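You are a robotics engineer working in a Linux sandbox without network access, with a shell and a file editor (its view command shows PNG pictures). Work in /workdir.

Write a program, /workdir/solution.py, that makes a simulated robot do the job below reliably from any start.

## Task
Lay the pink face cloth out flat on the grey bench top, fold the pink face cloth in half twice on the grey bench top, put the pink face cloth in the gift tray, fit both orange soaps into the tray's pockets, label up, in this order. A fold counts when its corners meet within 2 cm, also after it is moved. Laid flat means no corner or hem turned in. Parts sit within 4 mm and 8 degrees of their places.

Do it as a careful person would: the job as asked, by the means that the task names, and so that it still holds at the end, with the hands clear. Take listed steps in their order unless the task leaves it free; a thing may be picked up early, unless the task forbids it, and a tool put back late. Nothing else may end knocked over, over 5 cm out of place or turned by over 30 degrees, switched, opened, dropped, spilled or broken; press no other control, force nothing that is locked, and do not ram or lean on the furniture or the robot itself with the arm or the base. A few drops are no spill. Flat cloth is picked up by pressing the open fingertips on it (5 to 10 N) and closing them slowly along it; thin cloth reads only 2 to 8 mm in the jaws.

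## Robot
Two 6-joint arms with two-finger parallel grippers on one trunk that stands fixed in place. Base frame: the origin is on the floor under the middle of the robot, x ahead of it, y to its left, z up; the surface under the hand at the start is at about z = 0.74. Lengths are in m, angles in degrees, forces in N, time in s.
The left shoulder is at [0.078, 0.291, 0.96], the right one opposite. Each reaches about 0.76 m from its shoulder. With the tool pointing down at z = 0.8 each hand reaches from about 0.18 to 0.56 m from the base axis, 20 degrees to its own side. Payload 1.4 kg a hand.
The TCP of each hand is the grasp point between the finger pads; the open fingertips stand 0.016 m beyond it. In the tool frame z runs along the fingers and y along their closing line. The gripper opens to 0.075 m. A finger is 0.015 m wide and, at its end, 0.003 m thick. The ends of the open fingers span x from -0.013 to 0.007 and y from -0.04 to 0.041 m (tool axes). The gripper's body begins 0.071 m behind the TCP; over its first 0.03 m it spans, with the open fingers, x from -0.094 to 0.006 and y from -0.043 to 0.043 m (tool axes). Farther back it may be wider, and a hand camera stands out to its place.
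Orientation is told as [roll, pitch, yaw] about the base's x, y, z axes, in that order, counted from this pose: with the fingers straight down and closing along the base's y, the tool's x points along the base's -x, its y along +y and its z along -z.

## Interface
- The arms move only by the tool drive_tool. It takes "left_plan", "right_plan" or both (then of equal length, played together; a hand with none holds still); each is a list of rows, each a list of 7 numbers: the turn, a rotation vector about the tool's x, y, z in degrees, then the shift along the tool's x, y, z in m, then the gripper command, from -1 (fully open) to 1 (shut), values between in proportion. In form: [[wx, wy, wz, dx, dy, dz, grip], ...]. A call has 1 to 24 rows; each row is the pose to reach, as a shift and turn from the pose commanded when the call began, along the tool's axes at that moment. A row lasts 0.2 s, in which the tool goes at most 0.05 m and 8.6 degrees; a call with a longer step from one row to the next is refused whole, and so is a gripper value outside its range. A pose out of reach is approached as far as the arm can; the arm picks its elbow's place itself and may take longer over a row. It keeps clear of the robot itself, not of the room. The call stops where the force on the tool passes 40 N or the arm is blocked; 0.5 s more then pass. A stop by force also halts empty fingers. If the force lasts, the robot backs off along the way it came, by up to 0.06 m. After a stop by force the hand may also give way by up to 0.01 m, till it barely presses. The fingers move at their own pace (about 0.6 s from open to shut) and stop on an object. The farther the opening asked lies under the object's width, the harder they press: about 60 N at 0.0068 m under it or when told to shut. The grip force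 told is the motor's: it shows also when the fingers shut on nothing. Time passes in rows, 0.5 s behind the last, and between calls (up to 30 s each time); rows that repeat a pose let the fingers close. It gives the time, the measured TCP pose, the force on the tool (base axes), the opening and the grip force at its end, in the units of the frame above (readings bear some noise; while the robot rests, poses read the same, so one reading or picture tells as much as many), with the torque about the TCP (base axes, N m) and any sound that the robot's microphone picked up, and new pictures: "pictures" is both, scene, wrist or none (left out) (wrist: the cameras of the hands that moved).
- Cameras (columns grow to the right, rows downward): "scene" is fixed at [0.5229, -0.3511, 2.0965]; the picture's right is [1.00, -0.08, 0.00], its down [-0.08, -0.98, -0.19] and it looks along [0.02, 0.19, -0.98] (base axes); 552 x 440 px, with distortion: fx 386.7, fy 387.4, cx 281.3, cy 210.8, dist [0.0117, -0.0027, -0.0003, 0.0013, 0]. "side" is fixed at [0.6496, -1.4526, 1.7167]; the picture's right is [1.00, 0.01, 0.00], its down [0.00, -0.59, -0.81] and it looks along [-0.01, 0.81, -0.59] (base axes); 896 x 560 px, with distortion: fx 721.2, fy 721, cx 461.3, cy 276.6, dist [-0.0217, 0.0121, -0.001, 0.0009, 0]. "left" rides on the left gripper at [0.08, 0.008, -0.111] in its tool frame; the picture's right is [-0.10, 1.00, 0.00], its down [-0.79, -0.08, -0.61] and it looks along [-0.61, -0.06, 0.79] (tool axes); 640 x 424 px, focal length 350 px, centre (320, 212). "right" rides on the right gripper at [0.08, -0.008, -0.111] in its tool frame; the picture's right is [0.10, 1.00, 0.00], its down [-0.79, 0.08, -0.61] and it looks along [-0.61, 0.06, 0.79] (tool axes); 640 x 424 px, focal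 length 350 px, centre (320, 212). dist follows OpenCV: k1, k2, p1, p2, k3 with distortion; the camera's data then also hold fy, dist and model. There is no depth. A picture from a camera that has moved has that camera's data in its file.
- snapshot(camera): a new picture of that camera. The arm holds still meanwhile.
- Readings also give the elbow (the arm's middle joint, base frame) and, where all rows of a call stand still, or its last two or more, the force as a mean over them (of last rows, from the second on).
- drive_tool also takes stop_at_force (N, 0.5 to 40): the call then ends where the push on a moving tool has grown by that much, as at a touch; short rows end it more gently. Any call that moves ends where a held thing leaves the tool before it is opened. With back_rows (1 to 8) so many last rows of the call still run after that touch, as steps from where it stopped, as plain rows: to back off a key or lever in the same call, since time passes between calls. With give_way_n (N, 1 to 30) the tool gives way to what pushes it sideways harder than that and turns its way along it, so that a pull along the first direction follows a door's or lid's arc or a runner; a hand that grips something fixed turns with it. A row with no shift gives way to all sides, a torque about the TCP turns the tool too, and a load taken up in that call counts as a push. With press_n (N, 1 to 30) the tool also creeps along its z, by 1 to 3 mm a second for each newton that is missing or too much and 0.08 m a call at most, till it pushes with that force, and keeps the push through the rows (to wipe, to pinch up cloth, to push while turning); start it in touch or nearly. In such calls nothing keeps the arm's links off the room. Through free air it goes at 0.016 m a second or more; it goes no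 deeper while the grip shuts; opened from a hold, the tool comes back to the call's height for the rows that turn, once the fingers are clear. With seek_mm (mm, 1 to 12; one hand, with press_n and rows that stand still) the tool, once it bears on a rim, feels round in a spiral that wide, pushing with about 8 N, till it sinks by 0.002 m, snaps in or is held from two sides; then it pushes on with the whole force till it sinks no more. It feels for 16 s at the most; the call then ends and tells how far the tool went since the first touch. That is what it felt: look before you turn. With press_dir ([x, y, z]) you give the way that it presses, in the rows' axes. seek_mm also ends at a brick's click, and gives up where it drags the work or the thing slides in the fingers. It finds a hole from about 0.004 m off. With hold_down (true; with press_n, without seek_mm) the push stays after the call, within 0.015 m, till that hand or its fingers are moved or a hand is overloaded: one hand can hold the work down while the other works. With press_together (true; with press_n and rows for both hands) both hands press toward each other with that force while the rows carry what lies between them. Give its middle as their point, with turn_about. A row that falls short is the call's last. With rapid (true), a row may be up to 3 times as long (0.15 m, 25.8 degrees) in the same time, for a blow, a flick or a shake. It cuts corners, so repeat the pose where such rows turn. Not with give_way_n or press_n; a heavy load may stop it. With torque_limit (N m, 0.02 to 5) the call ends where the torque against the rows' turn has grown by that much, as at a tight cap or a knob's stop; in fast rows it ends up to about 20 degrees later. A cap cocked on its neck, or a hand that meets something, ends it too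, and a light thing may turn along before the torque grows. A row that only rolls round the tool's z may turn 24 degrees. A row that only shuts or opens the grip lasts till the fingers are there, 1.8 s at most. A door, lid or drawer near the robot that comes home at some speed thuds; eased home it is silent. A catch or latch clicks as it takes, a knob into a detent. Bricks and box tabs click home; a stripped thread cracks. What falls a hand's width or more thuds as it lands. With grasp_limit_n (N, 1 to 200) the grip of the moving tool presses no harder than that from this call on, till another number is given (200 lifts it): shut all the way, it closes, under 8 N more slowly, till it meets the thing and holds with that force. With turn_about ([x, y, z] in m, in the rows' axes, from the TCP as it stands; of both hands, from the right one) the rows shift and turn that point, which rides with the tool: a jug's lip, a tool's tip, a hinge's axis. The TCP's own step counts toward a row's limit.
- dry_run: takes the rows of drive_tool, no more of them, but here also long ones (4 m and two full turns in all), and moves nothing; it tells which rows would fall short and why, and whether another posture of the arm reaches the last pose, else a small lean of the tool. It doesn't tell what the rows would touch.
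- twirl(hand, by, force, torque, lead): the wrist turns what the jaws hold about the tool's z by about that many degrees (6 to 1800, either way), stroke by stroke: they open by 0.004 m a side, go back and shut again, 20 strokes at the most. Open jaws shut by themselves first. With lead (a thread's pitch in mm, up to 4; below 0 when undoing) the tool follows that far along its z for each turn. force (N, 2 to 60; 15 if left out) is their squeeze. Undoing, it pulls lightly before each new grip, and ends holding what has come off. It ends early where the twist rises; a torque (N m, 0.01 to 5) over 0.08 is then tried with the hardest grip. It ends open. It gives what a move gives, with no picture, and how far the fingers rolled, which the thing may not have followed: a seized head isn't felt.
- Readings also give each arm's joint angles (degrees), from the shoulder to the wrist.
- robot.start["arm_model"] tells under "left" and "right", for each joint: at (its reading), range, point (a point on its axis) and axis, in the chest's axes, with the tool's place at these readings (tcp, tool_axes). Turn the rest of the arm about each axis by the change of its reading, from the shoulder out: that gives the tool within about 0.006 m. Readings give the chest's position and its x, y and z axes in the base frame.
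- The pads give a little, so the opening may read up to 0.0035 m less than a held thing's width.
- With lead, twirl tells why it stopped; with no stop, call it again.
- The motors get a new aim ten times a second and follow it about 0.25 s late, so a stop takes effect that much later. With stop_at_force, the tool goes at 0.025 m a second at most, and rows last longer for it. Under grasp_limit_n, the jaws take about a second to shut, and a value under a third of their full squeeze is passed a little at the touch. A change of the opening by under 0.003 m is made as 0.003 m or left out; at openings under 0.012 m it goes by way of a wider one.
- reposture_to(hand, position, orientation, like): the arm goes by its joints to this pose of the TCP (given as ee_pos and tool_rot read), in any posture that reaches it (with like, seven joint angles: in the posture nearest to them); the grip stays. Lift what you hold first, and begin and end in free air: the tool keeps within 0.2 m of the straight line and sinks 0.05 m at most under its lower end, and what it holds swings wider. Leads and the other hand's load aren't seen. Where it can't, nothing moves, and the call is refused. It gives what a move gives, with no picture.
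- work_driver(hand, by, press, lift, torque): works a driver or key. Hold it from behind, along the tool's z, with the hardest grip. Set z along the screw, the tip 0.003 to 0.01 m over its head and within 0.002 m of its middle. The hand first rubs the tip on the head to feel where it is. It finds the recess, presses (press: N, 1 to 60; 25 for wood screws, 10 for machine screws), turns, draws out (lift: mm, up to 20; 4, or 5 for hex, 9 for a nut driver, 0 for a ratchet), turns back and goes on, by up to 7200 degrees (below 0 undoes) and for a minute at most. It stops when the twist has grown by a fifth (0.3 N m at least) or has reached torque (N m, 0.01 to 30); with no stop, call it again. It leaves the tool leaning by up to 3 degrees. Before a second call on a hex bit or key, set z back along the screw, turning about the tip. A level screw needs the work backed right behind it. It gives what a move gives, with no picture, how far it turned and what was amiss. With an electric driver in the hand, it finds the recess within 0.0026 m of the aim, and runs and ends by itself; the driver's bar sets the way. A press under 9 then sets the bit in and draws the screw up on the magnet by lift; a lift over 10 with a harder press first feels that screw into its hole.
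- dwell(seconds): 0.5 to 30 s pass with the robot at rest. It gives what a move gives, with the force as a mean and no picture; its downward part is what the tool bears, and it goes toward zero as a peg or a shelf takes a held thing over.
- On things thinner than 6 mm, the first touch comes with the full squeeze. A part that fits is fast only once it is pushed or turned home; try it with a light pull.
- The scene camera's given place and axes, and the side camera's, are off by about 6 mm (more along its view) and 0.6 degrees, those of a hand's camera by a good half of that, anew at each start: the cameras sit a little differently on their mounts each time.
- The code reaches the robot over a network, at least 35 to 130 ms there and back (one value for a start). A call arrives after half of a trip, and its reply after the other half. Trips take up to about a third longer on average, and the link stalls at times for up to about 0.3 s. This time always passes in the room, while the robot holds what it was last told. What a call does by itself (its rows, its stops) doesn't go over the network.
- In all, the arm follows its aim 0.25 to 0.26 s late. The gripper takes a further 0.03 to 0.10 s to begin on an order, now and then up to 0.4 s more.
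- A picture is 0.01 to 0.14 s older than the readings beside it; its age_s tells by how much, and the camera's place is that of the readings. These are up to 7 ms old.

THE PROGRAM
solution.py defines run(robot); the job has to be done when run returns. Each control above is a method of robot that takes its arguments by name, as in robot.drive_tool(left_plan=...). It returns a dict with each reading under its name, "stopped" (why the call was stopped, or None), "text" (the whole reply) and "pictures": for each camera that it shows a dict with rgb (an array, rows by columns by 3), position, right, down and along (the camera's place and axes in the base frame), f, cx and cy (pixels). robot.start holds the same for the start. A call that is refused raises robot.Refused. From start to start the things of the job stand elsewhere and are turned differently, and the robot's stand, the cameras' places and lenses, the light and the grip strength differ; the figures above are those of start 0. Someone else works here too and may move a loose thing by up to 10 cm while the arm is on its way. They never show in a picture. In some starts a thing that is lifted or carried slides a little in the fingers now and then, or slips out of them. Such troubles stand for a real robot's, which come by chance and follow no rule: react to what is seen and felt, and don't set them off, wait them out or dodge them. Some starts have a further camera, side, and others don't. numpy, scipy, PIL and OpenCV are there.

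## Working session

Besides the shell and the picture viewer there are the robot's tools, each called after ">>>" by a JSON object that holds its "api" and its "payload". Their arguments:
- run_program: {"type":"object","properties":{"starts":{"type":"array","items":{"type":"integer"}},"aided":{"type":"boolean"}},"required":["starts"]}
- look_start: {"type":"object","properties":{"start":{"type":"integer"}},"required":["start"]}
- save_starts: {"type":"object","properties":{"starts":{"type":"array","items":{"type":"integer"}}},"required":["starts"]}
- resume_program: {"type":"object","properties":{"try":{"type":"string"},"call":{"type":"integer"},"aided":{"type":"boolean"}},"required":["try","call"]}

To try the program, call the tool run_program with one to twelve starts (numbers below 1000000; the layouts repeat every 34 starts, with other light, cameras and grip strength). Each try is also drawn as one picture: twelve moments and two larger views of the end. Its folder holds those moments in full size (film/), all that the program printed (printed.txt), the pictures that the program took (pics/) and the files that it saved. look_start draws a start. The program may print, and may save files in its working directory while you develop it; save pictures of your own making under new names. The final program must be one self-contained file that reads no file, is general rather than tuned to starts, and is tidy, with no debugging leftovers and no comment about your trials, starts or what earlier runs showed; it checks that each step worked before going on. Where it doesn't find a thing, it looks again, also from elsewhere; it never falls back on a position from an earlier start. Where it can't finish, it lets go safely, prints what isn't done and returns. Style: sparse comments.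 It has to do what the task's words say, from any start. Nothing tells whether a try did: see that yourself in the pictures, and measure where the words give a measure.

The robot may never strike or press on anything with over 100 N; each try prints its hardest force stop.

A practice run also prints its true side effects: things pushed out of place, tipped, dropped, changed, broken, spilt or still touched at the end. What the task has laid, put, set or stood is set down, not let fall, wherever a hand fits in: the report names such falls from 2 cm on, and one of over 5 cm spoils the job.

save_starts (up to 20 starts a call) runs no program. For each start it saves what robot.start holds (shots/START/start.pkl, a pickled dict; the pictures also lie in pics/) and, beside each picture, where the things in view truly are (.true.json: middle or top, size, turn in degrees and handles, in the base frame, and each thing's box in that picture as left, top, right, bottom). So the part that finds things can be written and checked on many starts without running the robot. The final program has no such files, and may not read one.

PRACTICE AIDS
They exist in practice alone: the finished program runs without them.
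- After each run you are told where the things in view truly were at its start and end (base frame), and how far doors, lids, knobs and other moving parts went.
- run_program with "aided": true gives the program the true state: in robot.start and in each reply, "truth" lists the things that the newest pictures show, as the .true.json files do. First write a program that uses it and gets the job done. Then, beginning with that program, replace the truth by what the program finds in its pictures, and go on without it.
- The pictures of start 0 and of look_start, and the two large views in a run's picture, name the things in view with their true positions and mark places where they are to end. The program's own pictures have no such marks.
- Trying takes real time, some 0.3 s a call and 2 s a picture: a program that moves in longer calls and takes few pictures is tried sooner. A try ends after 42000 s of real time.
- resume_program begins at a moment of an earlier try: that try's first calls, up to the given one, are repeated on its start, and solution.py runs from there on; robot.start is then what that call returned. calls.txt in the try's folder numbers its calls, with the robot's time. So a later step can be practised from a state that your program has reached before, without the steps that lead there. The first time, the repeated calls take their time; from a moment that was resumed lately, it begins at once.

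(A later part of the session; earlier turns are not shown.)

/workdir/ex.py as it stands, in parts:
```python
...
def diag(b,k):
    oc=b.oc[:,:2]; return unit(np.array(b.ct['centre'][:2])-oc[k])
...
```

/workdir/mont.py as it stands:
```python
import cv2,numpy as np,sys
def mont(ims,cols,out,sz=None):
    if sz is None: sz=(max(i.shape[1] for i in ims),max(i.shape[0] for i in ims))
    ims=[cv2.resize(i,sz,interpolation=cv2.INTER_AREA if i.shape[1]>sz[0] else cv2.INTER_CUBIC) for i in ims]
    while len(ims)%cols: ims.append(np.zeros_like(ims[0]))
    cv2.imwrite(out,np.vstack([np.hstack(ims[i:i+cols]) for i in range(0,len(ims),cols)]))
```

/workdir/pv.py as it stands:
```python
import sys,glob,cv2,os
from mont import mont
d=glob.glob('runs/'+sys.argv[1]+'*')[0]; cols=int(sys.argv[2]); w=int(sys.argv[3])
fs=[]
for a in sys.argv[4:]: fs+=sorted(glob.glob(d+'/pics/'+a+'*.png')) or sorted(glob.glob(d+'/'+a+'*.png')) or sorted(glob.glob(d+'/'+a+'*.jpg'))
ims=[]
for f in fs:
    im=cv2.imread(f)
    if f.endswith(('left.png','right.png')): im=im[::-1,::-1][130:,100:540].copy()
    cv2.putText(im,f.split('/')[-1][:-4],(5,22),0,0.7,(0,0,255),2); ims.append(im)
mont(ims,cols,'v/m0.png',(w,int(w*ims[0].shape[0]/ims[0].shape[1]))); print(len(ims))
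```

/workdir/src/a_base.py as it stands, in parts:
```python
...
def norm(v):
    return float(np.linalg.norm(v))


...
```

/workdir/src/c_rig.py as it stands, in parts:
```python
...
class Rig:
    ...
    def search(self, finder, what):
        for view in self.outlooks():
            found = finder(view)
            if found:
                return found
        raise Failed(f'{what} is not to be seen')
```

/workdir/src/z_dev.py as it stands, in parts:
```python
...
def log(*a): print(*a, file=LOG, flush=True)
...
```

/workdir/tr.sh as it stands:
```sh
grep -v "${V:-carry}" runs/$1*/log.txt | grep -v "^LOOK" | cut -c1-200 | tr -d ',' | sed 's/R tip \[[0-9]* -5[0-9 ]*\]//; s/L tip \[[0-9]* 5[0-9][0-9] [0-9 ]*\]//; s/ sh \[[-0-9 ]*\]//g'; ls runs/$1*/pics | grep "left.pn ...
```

```bash
cd /workdir; sh tr.sh 029
```

```text
[[0.294 0.263] [0.312 -0.002] [0.575 0.013] [0.559 0.282]]
  pitch left 14
  pitch right 14
  sight left [-4.  5.] [0. 0.] 0.99
  sight right [-9. -3.] [-3.  3.] 0.95
  sight left [-1.  2.] [-4.  5.] 0.98
  sight right [0. 1.] [-12.   0.] 0.94
  pinch   t=84 l p=[0.423 0.248 0.759] e=[-1.  -0.4  2.2] rot=[ -0. -14. -86.] F=[-0. -1. 13.] w=0.005 ff=14.1
  pinch   t=84 r p=[0.423 0.037 0.757] e=[-6.1 -0.3  0.5] rot=[  0. -13.  94.] F=[-5. -5. 10.] w=0.004 ff=53.5
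ST pinch B-A[-222 0] C-D[-219 0] z [3 3 6 5] A [546 -16] D [548 251] top 25 t=85
ST hang B-A[-12 -19] C-D[-31 -13] z [21 37 12 29] A [467 -10] D [490 250] top 154 t=88
ST down B-A[-20 -17] C-D[3 -15] z [3 6 3 5] A [434 -13] D [445 251] top 29 t=92
ST open B-A[-26 -17] C-D[0 -15] z [3 5 3 5] A [434 -13] D [444 250] top 30 t=95
ST fold1 B-A[-27 -19] C-D[-1 -15] z [3 5 3 5] A [431 22] D [463 285] top 30 t=101
  pitch left 0
  sight left [-3. -6.] [-5.  7.] 0.94
  sight left [-1. -1.] [-8.  1.] 0.94
  pinch   t=113 l p=[0.386 0.135 0.761] e=[-1.3 -0.6  3.6] rot=[-1.  1.  8.] F=[ 1.  2. 14.] w=0.009 ff=29.8
ST pinch B-A[-18 -1] C-D[-7 -19] z [10 6 7 3] A [432 2] D [442 235] top 41 t=114
ST hang B[-45 -3] C[-22 22] D[20 33] max=75 z [22 18 18 19] A [447 74] top 160 t=116
ST down B[-45 1] C[-24 51] D[13 128] max=140 z [3 14 3 3] A [443 59] top 46 t=121
ST open B[-48 1] C[-26 53] D[12 130] max=143 z [3 9 3 3] A [444 57] top 43 t=123
ST fold2 B[-48 -16] C[-34 40] D[-9 126] max=143 z [3 9 3 3] A [428 211] top 43 t=127
  sight left [-9.  3.] [-9.  0.] 0.96
  sight left [-3. -1.] [-18.   3.] 0.93
  pinch   t=141 l p=[0.377 0.158 0.766] e=[1.6 1.1 9. ] rot=[ 0. -0. -6.] F=[-1. -0. 18.] w=0.02 ff=52.5
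ST pinch B[-60 14] C[-47 55] D[-8 100] max=101 z [3 14 9 3] A [459 68] top 51 t=142
ST hang B[-65 -20] C[-54 17] D[-36 13] max=68 z [89 102 117 59] A [465 107] top 161 t=144
ST down B[-68 -19] C[-56 21] D[-20 21] max=71 z [3 8 18 3] A [466 104] top 62 t=147
ST open B[-68 -38] C[-50 13] D[-6 15] max=81 z [3 8 5 3] A [460 98] top 56 t=149
ST relaid B[-65 -58] C[-49 -3] D[-7 13] max=83 z [3 8 4 3] A [438 255] top 52 t=155
060l 060r 066l 066r 071l 071r 073l 073r 076l 076r 079l 079r 086l 090l 094l 096l 099l 102l 109l 114l 117l 120l 123l 125l 
```

```bash
cd /workdir; python3 pv.py 029_start4 4 380 071_l 073_l 076_l 079_l 071_r 073_r 076_r 079_r 090_l 094_l 096_l 099_l
```

```text
12
```

View /workdir/v/m0.png

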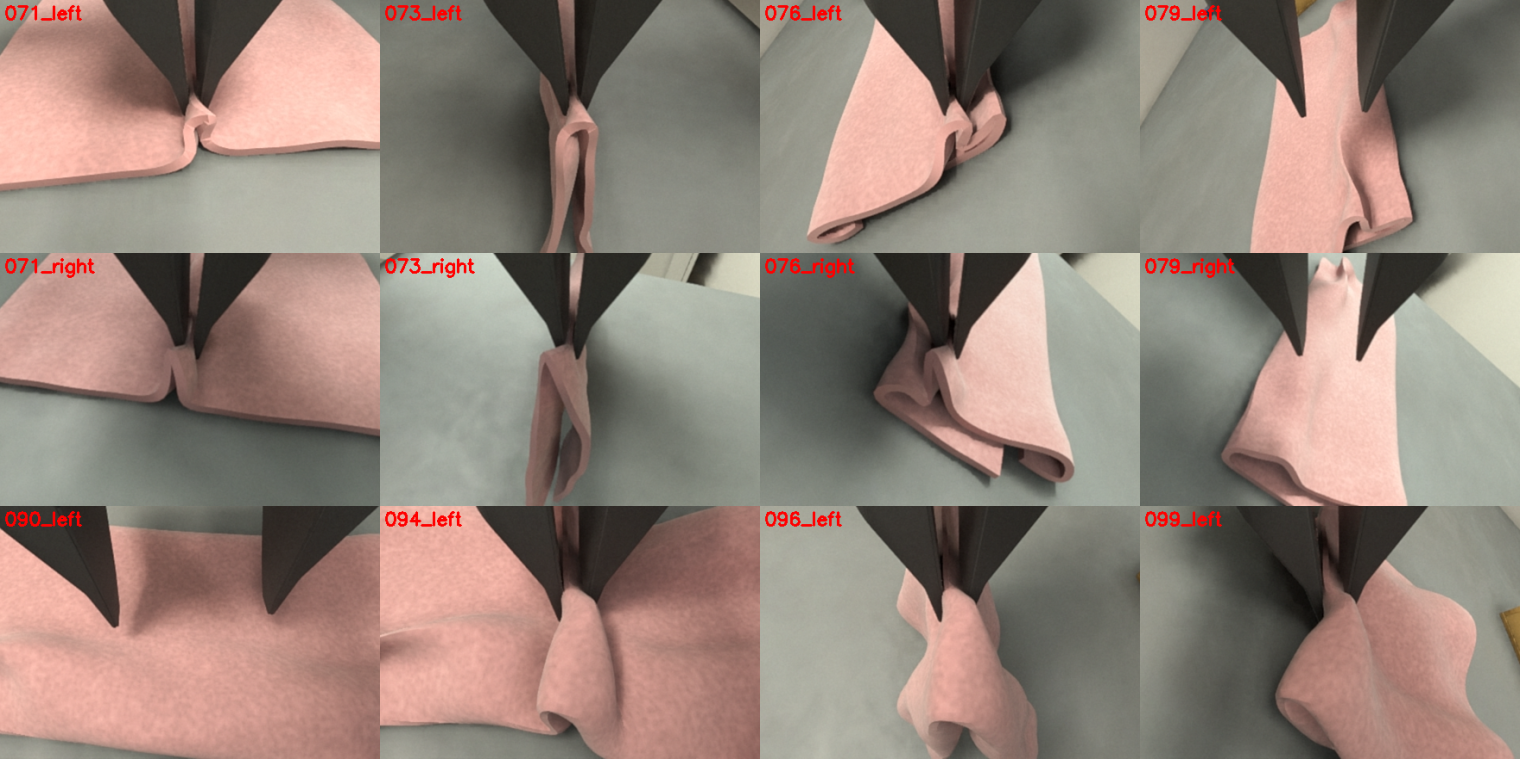

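```bash
cd /workdir; cat > an2.py <<'E'
import re,sys,numpy as np,glob
from scipy.spatial.transform import Rotation as Rot
def nums(s): return [np.array(eval(x)) for x in re.findall(r'\[[-\d, ]+\]',s)]
def arr(s): return np.array([float(x) for x in s.split()])
rows=[]
for d in sum([sorted(glob.glob(f'runs/{r}_start*')) for r in sys.argv[1:]],[]):
    L=open(d+'/log.txt').read().split('\n')
    if 'FOLD1' not in L: continue
    i1=[i for i,l in enumerate(L) if l=='FOLD1'][-1]; j=[i for i,l in enumerate(L) if l.startswith('ST fold1') and i>i1]
    if not j: continue
    S=L[i1:j[0]+1]; oc=np.array(eval([l for l in L[:i1] if l.startswith('LOOK')][-1].split('oc=')[1]))*1000
    tr=lambda t:[nums(l) for l in S if l.startswith('TR '+t)]
    if not tr('placed'): continue
    k=np.argsort(oc[:,0]); near,far=oc[k[:2]],oc[k[2:]]; near=near[np.argsort(-near[:,1])]; far=far[np.argsort(-far[:,1])]
    u=(far.mean(0)-near.mean(0))[:2]; u/=np.linalg.norm(u); st=nums(S[-1]); b=[l for l in S if l.startswith('BITE')][0].split()
    for s,h in enumerate('lr'):
        t=[l for l in S if re.match(rf'  touch +t=\d+ {h}',l)][-1]; p=arr(re.search(r'p=\[(.*?)\]',t)[1])*1000; R=Rot.from_euler('xyz',arr(re.search(r'rot=\[(.*?)\]',t)[1]),degrees=True).as_matrix()@np.diag([-1,1,-1]); w=float(re.search(r'w=([\d.]+)',t)[1])*1000
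        pin=(p+16*R[:,2])[:2]@u+w/2; g=float(b[3+5*s]); r=pin-near[s,:2]@u-g
        P=tr('pinch')[0][4*s:]; Q=tr('placed')[0][4*s:]; O=tr('open')[0][4*s:]; W=float(re.search(r'w=([\d.]+)',[l for l in S if re.match(rf'  (pinch|regrip) +t=\d+ {h}',l)][-1])[1])*1000
        place=Q[0][0]-r-Q[2][0]+g; gap=st[1-s][0]
        rows.append((d[5:].replace('_start',' '),h,'low' if tr('low') else 'hi ',g,r,P[0][0]-pin,P[2][0]-far[s,:2]@u,W,P[1][2],Q[1][0]-Q[0][0]+r,Q[1][2],place,O[2][0]-Q[2][0],gap,gap-place,st[2][2-s]))
print('run h rel | gauge rerr tipmove Dmove w zC_pinch | C-tip zC place | Dslide | gap flap zC')
for r in rows: print(*r[:3],*[f'{x:5.1f}' if i==4 else f'{x:4.0f}' for i,x in enumerate(r[3:])])
A=np.array([r[3:] for r in rows],float); print('std',A.std(0).round(1)); print('corr flap',np.corrcoef(A.T)[-2].round(2))
E
python3 an2.py 026 028
```

```text
run h rel | gauge rerr tipmove Dmove w zC_pinch | C-tip zC place | Dslide | gap flap zC
026 10 l hi    26   -0   -9  -11   4.0    9   -5   29    8    0   15    7   15
026 10 r hi    26   -4   -6   -3   3.5    3   -5   21   -4   -1    1    5   16
026 12 l hi    32   -2    4   -8   3.9    7   -1   25    4    0   12    8   16
026 12 r hi    30  -15   -4   -3   4.4    4  -14   22    8    0    0   -8   15
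026 19 l hi    30    3   -7   -3   5.1   21    3   41    2   -1   10    8    9
026 19 r hi    33  -14   -3   -6   3.9   23  -14   36    9    1  -12  -21   11
026 2 l hi    33   -4  -12   -9   4.6    6  -13   26   14    0   10   -4   16
026 2 r hi    29  -11   -5  -12   4.6    3  -22   22    9    0   -2  -11   16
026 22 l hi    26    3   -6    2   4.4    9   -8   28    6    0   16   10   15
026 22 r hi    29   -1   -3   -3   4.2    3   -7   22   -3    0   -1    2   13
026 26 l hi    40  -16   -6  -25   4.4    1  -24   15   21    0   14   -7    8
026 26 r hi    29   -2   -3   -7   4.1   22  -22   25  -28   -1  -38  -10    8
026 3 l hi    19   23  -13   -6   3.6   16   23   35  -17    0    6   23   18
026 3 r hi    26   -8   -5   -1   5.3   15    1   27   -2    0  -11   -9   15
026 33 l hi    27    2   -5   -7   4.7    3   -5   25    2    1    5    3   19
026 33 r hi    31   -3   -3    1   4.9    4  -12   21   -5    0  -10   -5   17
026 4 l hi    25   -5   -3   -6   4.5    4   -9   25    9    0    7   -2   21
026 4 r hi    25   -3   -3   -1   4.5    5   -1   25   -5   -2   -9   -4   12
026 5 l hi    27   -9   -6  -13   4.4    7   -7   32    7    0    4   -3   17
026 5 r hi    30   -1   -1   -2   3.6   17   -1   31   -2    0   -7   -5   11
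026 8 l hi    41  -17  -10  -29   4.7    2  -27   15   22    0   12  -10    6
026 8 r hi    35  -18   -6  -19   4.4    5  -27   21    7    0   -6  -13   15
026 9 l hi    31    3  -13   -1   4.5    5   -6   22    7    0   17   10   15
026 9 r hi    30  -11    5  -16   5.1   21  -15   40   10   -1   12    2    3
028 10 l hi    29    6   -2   -3   4.3   10   -0   32   -7    0    4   11    8
028 10 r hi    27   -3   -5   -0   4.5    3   -5   22    1   -1    3    2   16
028 12 l hi    33   -8   -1  -14   3.4   24   -8   46    7    0   -6  -13   11
028 12 r hi    30  -23   -2  -12   3.7   15  -16   29   -5    0  -28  -23   11
028 19 l low   22   -2  -13  -15   3.6   19   -2   41   -0   -3    4    4    9
028 19 r low   28   -3   -3    1   3.7   17   -2   35   -6   -1   -9   -3    9
028 2 l hi    28    3   -9   -3   4.3    7  -10   25   -3    1    2    5   17
028 2 r hi    31   -3   -5   -4   4.6    4  -13   21    1    0   -1   -2   16
028 22 l hi    21    3   -6   -0   4.2    3  -21   26   -6    0   -3    3   21
028 22 r hi    25    1   -5   -5   3.2    7   -0   26    1    0  -12  -13   13
028 3 l low   37  -12  -10  -13   5.3    3  -14   23    8   -5   -9  -17   18
028 3 r low   32  -24   -0  -10   5.0    4  -32   18   16   -3   -6  -22   15
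028 33 l low   25    1   -5   -6   3.4    3   -2   26   -7    0  -20  -13   19
028 33 r low   28   -5   -4   -2   4.4    4   -8   22   -3   -5   -3   -0   14
028 4 l hi    25   -5   -8   -7   4.0    2   -3   27    0    0  -11  -11   13
028 4 r hi    24   -2   -4   -1   3.2   15    1   34   -3    0  -12   -9   12
028 5 l hi    26   -8   -3  -16   4.2    6   -3   28   -4    0    1    5   16
028 5 r hi    27   -3   -5   -1   4.2    3   -4   21   -1    0    6    7   16
028 8 l low   24   -1   -5   -7   3.2   14   -1   36   -2   -1   -4   -2   13
028 8 r low   28    5   -4   -1   4.6    5   -4   18   -9   -4   -6    3   16
028 9 l low   25    4  -15   -6   4.5    9   -7   28   -5   24   17   22   12
028 9 r low   26    2   -5   -2   8.3   11   -4   30   -1   -9    6    7   11
std [ 4.3  8.3  4.   6.7  0.8  6.6  9.5  6.9  8.9  4.  11.4 10.3  3.8]
corr flap [-0.44  0.77 -0.32  0.3   0.11 -0.03  0.55  0.13 -0.3   0.3   0.67  1.
  0.09]
```

```bash
cd /workdir; wc -l src/*.py | tail -40; cat mk.sh; cat src/a_base.py
```

```text
   199 src/a_base.py
   242 src/b_vision.py
   256 src/c_rig.py
   197 src/d_things.py
   541 src/e_cloth.py
   200 src/f_soap.py
    21 src/x10.py
     6 src/x11.py
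    38 src/x12.py
    30 src/x13.py
    17 src/x14.py
    23 src/x15.py
    30 src/x16.py
     7 src/x17.py
    14 src/x18.py
    35 src/x19.py
    21 src/x9.py
    79 src/z_dev.py
  1956 total
#!/bin/sh
cd /workdir; cat src/a_base.py src/b_vision.py src/c_rig.py $(ls src/d_*.py 2>/dev/null) src/e_cloth.py $(ls src/f_*.py 2>/dev/null) src/z_dev.py keys.py "$@" > solution.py
"""Spread a face cloth, fold it twice, lay it in the gift tray and seat two soaps."""
import itertools
import math
import re

import cv2
import numpy as np
from scipy.optimize import least_squares
from scipy.spatial.transform import Rotation as Rot

BENCH = 0.74
TIP = 0.016
SPAN = 0.075
CLOTH = 0.265
SIGN = {'left': 1.0, 'right': -1.0}
HANDS = tuple(SIGN)
UP = np.array([0.0, 0.0, 1.0])
DOWN = np.diag([-1.0, 1.0, -1.0])


class Failed(Exception):
    """A step that did not work."""


# ---------------------------------------------------------------- geometry

def norm(v):
    return float(np.linalg.norm(v))


def unit(v):
    return np.asarray(v, float) / max(norm(v), 1e-9)


def bearing(v):
    return math.degrees(math.atan2(v[1], v[0]))


def heading(a):
    return np.array([math.cos(math.radians(a)), math.sin(math.radians(a))])


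def left_of(v):
    return np.array([-v[1], v[0]])


def wrap(a, period=360):
    return (a + period / 2) % period - period / 2


def rx(a):
    c, s = math.cos(a), math.sin(a)
    return np.array([[1, 0, 0], [0, c, -s], [0, s, c]])


def ry(a):
    c, s = math.cos(a), math.sin(a)
    return np.array([[c, 0, s], [0, 1, 0], [-s, 0, c]])


def rz(a):
    c, s = math.cos(a), math.sin(a)
    return np.array([[c, -s, 0], [s, c, 0], [0, 0, 1]])


def turn_of(vector):
    return cv2.Rodrigues(np.asarray(vector, float))[0]


def turn_between(a, b):
    return Rot.from_matrix(a.T @ b).as_rotvec()


def tool(yaw, pitch=0.0, roll=0.0):
    """Fingers down and closing across `yaw`; pitch points them along it, roll to its left."""
    return rz(math.radians(yaw)) @ rx(math.radians(roll)) @ ry(-math.radians(pitch)) @ DOWN


def over(xy, height, R):
    """TCP position that has the fingertips `height` above the bench at xy."""
    return np.array([xy[0], xy[1], BENCH + height]) - TIP * R[:, 2]


def tips(p, R):
    return p + TIP * R[:, 2]


# ---------------------------------------------------------------- arm model

UPPER, FORE, WRIST, BEND = 0.264, 0.2522, 0.0737, math.radians(13.76)
HAND = np.array([0.044, 0.0, 0.1666])
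LIMITS = np.radians([[-144, 169], [-84, 114], [38, 171], [-82, 82], [7, 173], [-112, 112]])
STIFFNESS = np.array([80.0, 80.0, 80.0, 10.0, 10.0, 10.0])
FRICTION = np.radians([0.3, 1.2, 0.9, 0.65, 0.4, 0.55])
# Spheres round the gripper, the wrist and the camera: tool x, y, z and radius.
BULK = np.array([[0, 0.03, 0, 0.012], [0, -0.03, 0, 0.012], [-0.02, 0.04, -0.09, 0.022],
                 [-0.02, -0.04, -0.09, 0.022], [-0.06, 0, -0.095, 0.045],
                 [-0.044, 0, -0.1666, 0.069], [0.09, 0, -0.111, 0.02]])
PLATFORM = np.array([0.175, 0.41, 0.865])


def base_of(hand):
    return np.array([0.06, 0.3 * SIGN[hand], 0.96])


def forward(hand, q):
    """TCP position, orientation and position Jacobian at joint angles q."""
    s = SIGN[hand]
    A = rz(-s * q[0])

    def link(a):
        return A[:, 0] * math.sin(a) + UP * math.cos(a)

    shoulder = base_of(hand) + 0.02 * A[:, 0]
    elbow = shoulder + UPPER * link(q[1])
    knuckle = elbow + FORE * link(q[1] + q[2] - BEND)
    pitch = q[1] + q[2] + q[3]
    wrist = knuckle + WRIST * link(pitch)
    B = A @ ry(pitch - math.pi)
    C = B @ rx(s * (q[4] - math.pi / 2))
    R = C @ rz(s * q[5]) @ DOWN
    p = wrist + R @ HAND
    axes = np.array([-s * UP, A[:, 1], A[:, 1], A[:, 1], s * B[:, 0], s * C[:, 2]])
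    points = np.array([base_of(hand), shoulder, elbow, knuckle, wrist, wrist])
    return p, R, np.cross(axes, p - points).T


def inverse(hand, p, R):
    s = SIGN[hand]
    w = p - R @ HAND - base_of(hand)
    azimuth = math.atan2(w[1], w[0])
    M = rz(-azimuth) @ R @ DOWN
    pitch = math.atan2(M[0, 2], M[2, 2]) + math.pi
    x = math.hypot(w[0], w[1]) - 0.02 - WRIST * math.sin(pitch)
    z = w[2] - WRIST * math.cos(pitch)
    k = (x * x + z * z - UPPER ** 2 - FORE ** 2) / (2 * UPPER * FORE)
    if abs(k) > 1:
        return None
    bend = math.acos(k)
    lift = math.atan2(x, z) - math.atan2(FORE * math.sin(bend), UPPER + FORE * k)
    side = math.asin(-max(-1.0, min(1.0, M[1, 2])))
    return np.array([-s * azimuth, lift, bend + BEND, pitch - lift - bend - BEND,
                     s * side + math.pi / 2, s * math.atan2(M[1, 0], M[1, 1])])


def reaches(hand, p, R):
    q = inverse(hand, p, R)
    if q is None or (q < LIMITS[:, 0]).any() or (q > LIMITS[:, 1]).any():
        return False
    centres = p + BULK[:, :3] @ R.T
    beyond = np.maximum(np.c_[centres[:, 0], abs(centres[:, 1]), centres[:, 2]] - PLATFORM, 0)
    post = np.linalg.norm(centres[:, :2] - base_of(hand)[:2], axis=1) - 0.06
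    return bool((np.minimum(np.linalg.norm(beyond, axis=1), post) > BULK[:, 3]).all())


def gap_between(a, b):
    """Free room between two grippers at poses a and b."""
    ca, cb = a[0] + BULK[:, :3] @ a[1].T, b[0] + BULK[:, :3] @ b[1].T
    return float((np.linalg.norm(ca[:, None] - cb, axis=2) - BULK[:, 3, None] - BULK[:, 3]).min())


def leaning(hand, xy, height, R):
    """The pose nearest to R with the fingertips at a place, leaning as far as the reach needs."""
    out = unit(np.asarray(xy) - base_of(hand)[:2])
    axis = np.array([out[1], -out[0], 0])
    for twist in (0, 10, -10, 20, -20, 35, -35):
        for tilt in [*range(0, 76, 2), *range(-2, -30, -2)]:
            Q = turn_of(axis * math.radians(tilt)) @ rz(math.radians(twist)) @ R
            if reaches(hand, over(xy, height, Q), Q):
                return over(xy, height, Q), Q
    raise Failed(f'the {hand} hand cannot reach [{xy[0]:.2f}, {xy[1]:.2f}]')


def grasps(hand, xy, wanted, slack=0):
    """Ways to set the fingertips down at xy, near one of the (yaw, roll) wanted: (cost, orientation)."""
    found = []
    margin = 0.012 * unit(np.asarray(xy) - base_of(hand)[:2])
    for rank, (yaw, roll) in enumerate(wanted):
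        for off in range(-slack, slack + 1, 10 if slack > 20 else 5):
            for pitch in range(-32, 37, 4):
                R = tool(yaw + off, pitch, roll)
                if all(reaches(hand, over(xy + k * margin, z, R), R) for k, z in ((-0.5, -0.02), (1, 0), (1, 0.04))):
                    found.append((abs(off) + 0.7 * abs(pitch) + 12 * rank, R))
    return sorted(found, key=lambda f: f[0])


def across(direction):
    """Both ways of closing the fingers across a direction."""
    return [(bearing(direction), 0), (bearing(direction) + 180, 0)]


def along(inward, lean):
    """Both ways of closing the fingers along a direction, pointing into it by `lean`."""
    return [(bearing(inward) - 90, lean), (bearing(inward) + 90, -lean)]


def yaw_of(R):
    return bearing(R[:, 1]) - 90
```

```bash
cd /workdir; cat src/c_rig.py
```

```text
# ---------------------------------------------------------------- motion

class Arm:
    """What one arm was told, what it is meant to do, and how it lags."""

    def __init__(self, pose, width):
        self.sent = self.goal = pose
        self.width = width
        self.adrift = False
        self.side = np.zeros(6)
        self.lead = np.array([-FRICTION, FRICTION])
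        self.mounts = []
        self.grey = None


class Rig:
    """Moves the hands through absolute poses, leading each joint by its friction."""

    def __init__(self, robot):
        self.robot = robot
        self.reply = robot.start
        self.scene = None, None
        self.has_side = 'side' in self.reply.get('pictures', {})
        self.arms = {h: Arm(self.pose(h), 0.0 if self.squeeze(h) > 3 else self.width(h)) for h in HANDS}
        for hand in HANDS:
            if hand in self.reply.get('pictures', {}):
                self.hand_view(hand)

    def pose(self, hand):
        R = Rot.from_euler('xyz', self.reply[hand + '_tool_rot'], degrees=True).as_matrix() @ DOWN
        return np.array(self.reply[hand + '_ee_pos'], float), R

    def width(self, hand):
        return self.reply[hand + '_width']

    def squeeze(self, hand):
        return self.reply[hand + '_finger_force']

    def aims(self, hand, poses, push):
        arm = self.arms[hand]
        before, aims = inverse(hand, *arm.goal), []
        for p, R, width in poses:
            q = inverse(hand, p, R)
            if q is not None and before is not None:
                arm.side = np.clip(arm.side + (q - before) / math.radians(0.25), -1, 1)
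                lead = arm.lead.mean(0) + arm.side * (arm.lead[1] - arm.lead[0]) / 2
                if push:
                    lead = lead - push * forward(hand, q)[2][2] / STIFFNESS
                p, R, _ = forward(hand, q + lead)
            aims.append((p, R, width))
            before = q
        return aims

    @staticmethod
    def subdivide(starts, paths, step, degrees):
        rows, now = {h: [] for h in paths}, dict(starts)
        for stops in zip(*paths.values()):
            legs, count = {}, 1
            for hand, stop in zip(paths, stops):
                p0, R0, w0 = now[hand]
                now[hand] = p, R, w = [old if new is None else new for old, new in zip(now[hand], stop)]
                legs[hand] = p0, R0, w0, p - p0, turn_between(R0, R), w - w0
                count = max(count, math.ceil(norm(p - p0) / step - 1e-6),
                            math.ceil(math.degrees(norm(legs[hand][4])) / degrees - 1e-6))
            for hand, (p0, R0, w0, dp, dr, dw) in legs.items():
                rows[hand] += [(p0 + f * dp, R0 @ turn_of(f * dr), w0 + f * dw)
                               for f in np.arange(1, count + 1) / count]
        return rows

    def plans(self, rows):
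        plans = {}
        for hand, poses in rows.items():
            (p0, R0), before = self.arms[hand].sent, np.zeros(3)
            plan = plans[hand + '_plan'] = []
            for p, R, width in poses:
                turn = np.degrees(turn_between(R0, R))
                before = min((turn, turn - 360 * unit(turn)), key=lambda t: norm(t - before))
                plan.append(np.r_[before, R0.T @ (p - p0), np.clip(round(1 - 2 * width / SPAN, 4), -1, 1)].tolist())
        return plans

    def feasible(self, rows):
        sparse = {h: r[::-math.ceil(len(r) / 24)][::-1] for h, r in rows.items()}
        text = self.robot.dry_run(**self.plans(sparse))['text']
        if 'fall short' in text: log('  | DRY', text[:200])  #DEV
        return 'fall short' not in text

    def move(self, paths, step=0.03, push=0.0, hold=0, check=False, pictures=None, **options):
        """Play paths of (position, orientation, opening), None keeping a value; True if not cut short."""
        arms = {h: self.arms[h] for h in paths}
        sides = {h: a.side for h, a in arms.items()}
        pace = 3 if options.get('rapid') else 1
        poses = self.subdivide({h: (*a.goal, a.width) for h, a in arms.items()}, paths, step, 7.5 * pace)
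        aims = {h: self.aims(h, poses[h], push) for h in arms}
        rows = self.subdivide({h: (*a.sent, a.width) for h, a in arms.items()}, aims, 0.049 * pace, 8.4 * pace)
        if check and not self.feasible(rows):
            for hand, arm in arms.items():
                arm.side = sides[hand]
            return False
        rows = {h: r + r[-1:] * hold for h, r in rows.items()}
        left = len(next(iter(rows.values())))
        while left:
            done = min(left, 24)
            extra = {'pictures': pictures} if pictures and done == left else {}
            self.reply = self.robot.drive_tool(**self.plans({h: r[:done] for h, r in rows.items()}),
                                               **options, **extra)
            dev_reply(self.reply)  #DEV
            short = re.findall(r'out of reach.*?row (\d+).*?short by ([\d.]+) m', self.reply['text'])
            if short:
                done = min(int(row) for row, _ in short)
            for hand, arm in arms.items():
                *arm.sent, arm.width = rows[hand][done - 1]
                arm.adrift |= bool(short)
            if self.reply['stopped'] or any(float(by) > 0.003 for _, by in short):
                for hand, arm in arms.items():
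                    arm.goal, arm.side = self.pose(hand), np.zeros(6)
                    if self.reply['stopped']:
                        arm.sent = arm.goal
                return False
            rows, left = {h: r[done:] for h, r in rows.items()}, left - done
        for hand, arm in arms.items():
            arm.goal = poses[hand][-1][:2]
        return True

    def stay(self, hands, rows=1, **options):
        return self.move({h: [(None, None, None)] * rows for h in hands}, **options)

    def grip(self, hands, width, **options):
        return self.move({h: [(None, None, width)] for h in hands}, **options)

    def travel(self, goals, width=None, then=None, **options):
        """Go to poses through free air along the joints' own arcs, and on through `then`."""
        paths = {}
        for hand, goal in goals.items():
            q0, q1 = inverse(hand, *self.arms[hand].goal), inverse(hand, *goal)
            paths[hand] = [(*goal, width)] if q0 is None else (q0, q1)
        count = 1
        for hand, ends in paths.items():
            if len(ends) == 2:
                (p0, R0), (p1, R1) = self.arms[hand].goal, goals[hand]
                count = max(count, math.ceil(norm(p1 - p0) / 0.037),
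                            math.ceil(math.degrees(norm(turn_between(R0, R1))) / 7))
        for hand, ends in paths.items():
            if len(ends) == 2:
                floor = min(self.arms[hand].goal[0][2], goals[hand][0][2])
                steps = [forward(hand, ends[0] + (ends[1] - ends[0]) * k / count)[:2] for k in range(1, count + 1)]
                paths[hand] = [(np.r_[p[:2], max(p[2], floor)], R, width) for p, R in steps]
            else:
                paths[hand] = ends * count
            paths[hand] += then[hand] if then else []
        return self.move(paths, step=0.044, check=True, **options)

    def settle(self, hands, within=0.002, tries=3, **options):
        """Work off what the joints' friction has left of the error."""
        for _ in range(tries):
            astray = []
            for hand in hands:
                arm, now = self.arms[hand], self.pose(hand)
                if norm(now[0] - arm.goal[0]) < within and norm(turn_between(now[1], arm.goal[1])) < 0.02:
                    continue
                wanted, reached = inverse(hand, *arm.goal), inverse(hand, *now)
                if wanted is None or reached is None:
                    continue
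                astray.append(hand)
                for j, error in enumerate(wanted - reached):
                    if abs(error) > math.radians(0.07):
                        if abs(arm.side[j]) > 0.9:
                            arm.lead[int(arm.side[j] > 0), j] += 0.9 * error
                        arm.side[j] = math.copysign(1, error)
                arm.lead = np.clip(arm.lead, np.array([-FRICTION, FRICTION]) - 0.025,
                                   np.array([-FRICTION, FRICTION]) + 0.025)
            if not astray:
                break
            self.stay(hands, 2, **options)

    def rise(self, hands, height, width=None):
        """Straight up until the fingertips are that high."""
        paths = {}
        for hand in hands:
            p, R = self.arms[hand].goal
            end = tips(p, R)
            if end[2] < BENCH + height - 0.002:
                paths[hand] = [(*leaning(hand, end[:2], height, R), width)]
        return self.move(paths) if paths else True

    def park(self, hands=HANDS):
        """Out of the way at the sides, with open fingers."""
        goals = {}
        for hand in hands:
            R = tool(55 * SIGN[hand])
            goal = over((0.21, 0.53 * SIGN[hand]), 0.17, R), R
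            if norm(self.arms[hand].goal[0] - goal[0]) > 0.01:
                goals[hand] = goal
        self.rise(goals, 0.1)
        if goals and not self.travel(goals, SPAN):
            for hand in goals:
                self.arms[hand].adrift = True
        for hand, (p, R) in goals.items():
            arm = self.arms[hand]
            if arm.adrift:
                rpy = Rot.from_matrix(R @ DOWN).as_euler('xyz', degrees=True)
                try:
                    self.reply = self.robot.reposture_to(hand=hand, position=p.tolist(), orientation=rpy.tolist())
                except self.robot.Refused:
                    continue
                dev_show(self, hand, 'reposture')  #DEV
                arm.sent = arm.goal = self.pose(hand) if self.reply['stopped'] else (p, R)
                arm.side, arm.adrift = np.zeros(6), False

    def hand_view(self, hand):
        """The hand camera's picture in the last reply, placed by the fingertips that it shows."""
        if hand not in self.reply.get('pictures', {}):
            self.stay([hand], pictures='wrist')
        arm, view = self.arms[hand], View(self.reply['pictures'][hand])
        p, R = self.pose(hand)
        if self.width(hand) > 0.035 and self.squeeze(hand) < 2:
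            error = view.mount_error(p, R, self.width(hand))
            if error is not None:
                arm.mounts.append(error)
        if arm.mounts:
            view.at = view.at + R @ np.median(arm.mounts, 0)
        view.hide_gripper(p, R, self.width(hand))
        view.balance()
        return view

    def fixed_view(self, camera='scene'):
        reply = self.robot.snapshot(camera=camera)
        dev_reply(reply)  #DEV
        view = View(reply['pictures'][camera])
        ahead = [[0.3, -0.3, BENCH], [0.75, -0.3, BENCH], [0.75, 0.35, BENCH], [0.3, 0.35, BENCH]]
        region = cv2.fillConvexPoly(np.zeros_like(view.seen), view.pixels(ahead).astype(np.int32), 1)
        view.balance(region > 0)
        return view

    def outlooks(self):
        """Views of the bench: the scene camera's first, then those from elsewhere."""
        self.park()
        if self.scene[0] is not self.reply:
            self.scene = self.reply, self.fixed_view()
        yield self.scene[1]
        yield self.fixed_view()
        if self.has_side:
            yield self.fixed_view('side')
        for y in (0.25, 0.0):
            for hand in HANDS:
                R = tool(0, 55)
                if self.travel({hand: leaning(hand, (0.4, y * SIGN[hand]), 0.4, R)}, hold=1, pictures='wrist'):
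                    view = self.hand_view(hand)
                    self.park()
                    yield view

    def search(self, finder, what):
        for view in self.outlooks():
            found = finder(view)
            if found:
                return found
        raise Failed(f'{what} is not to be seen')
```

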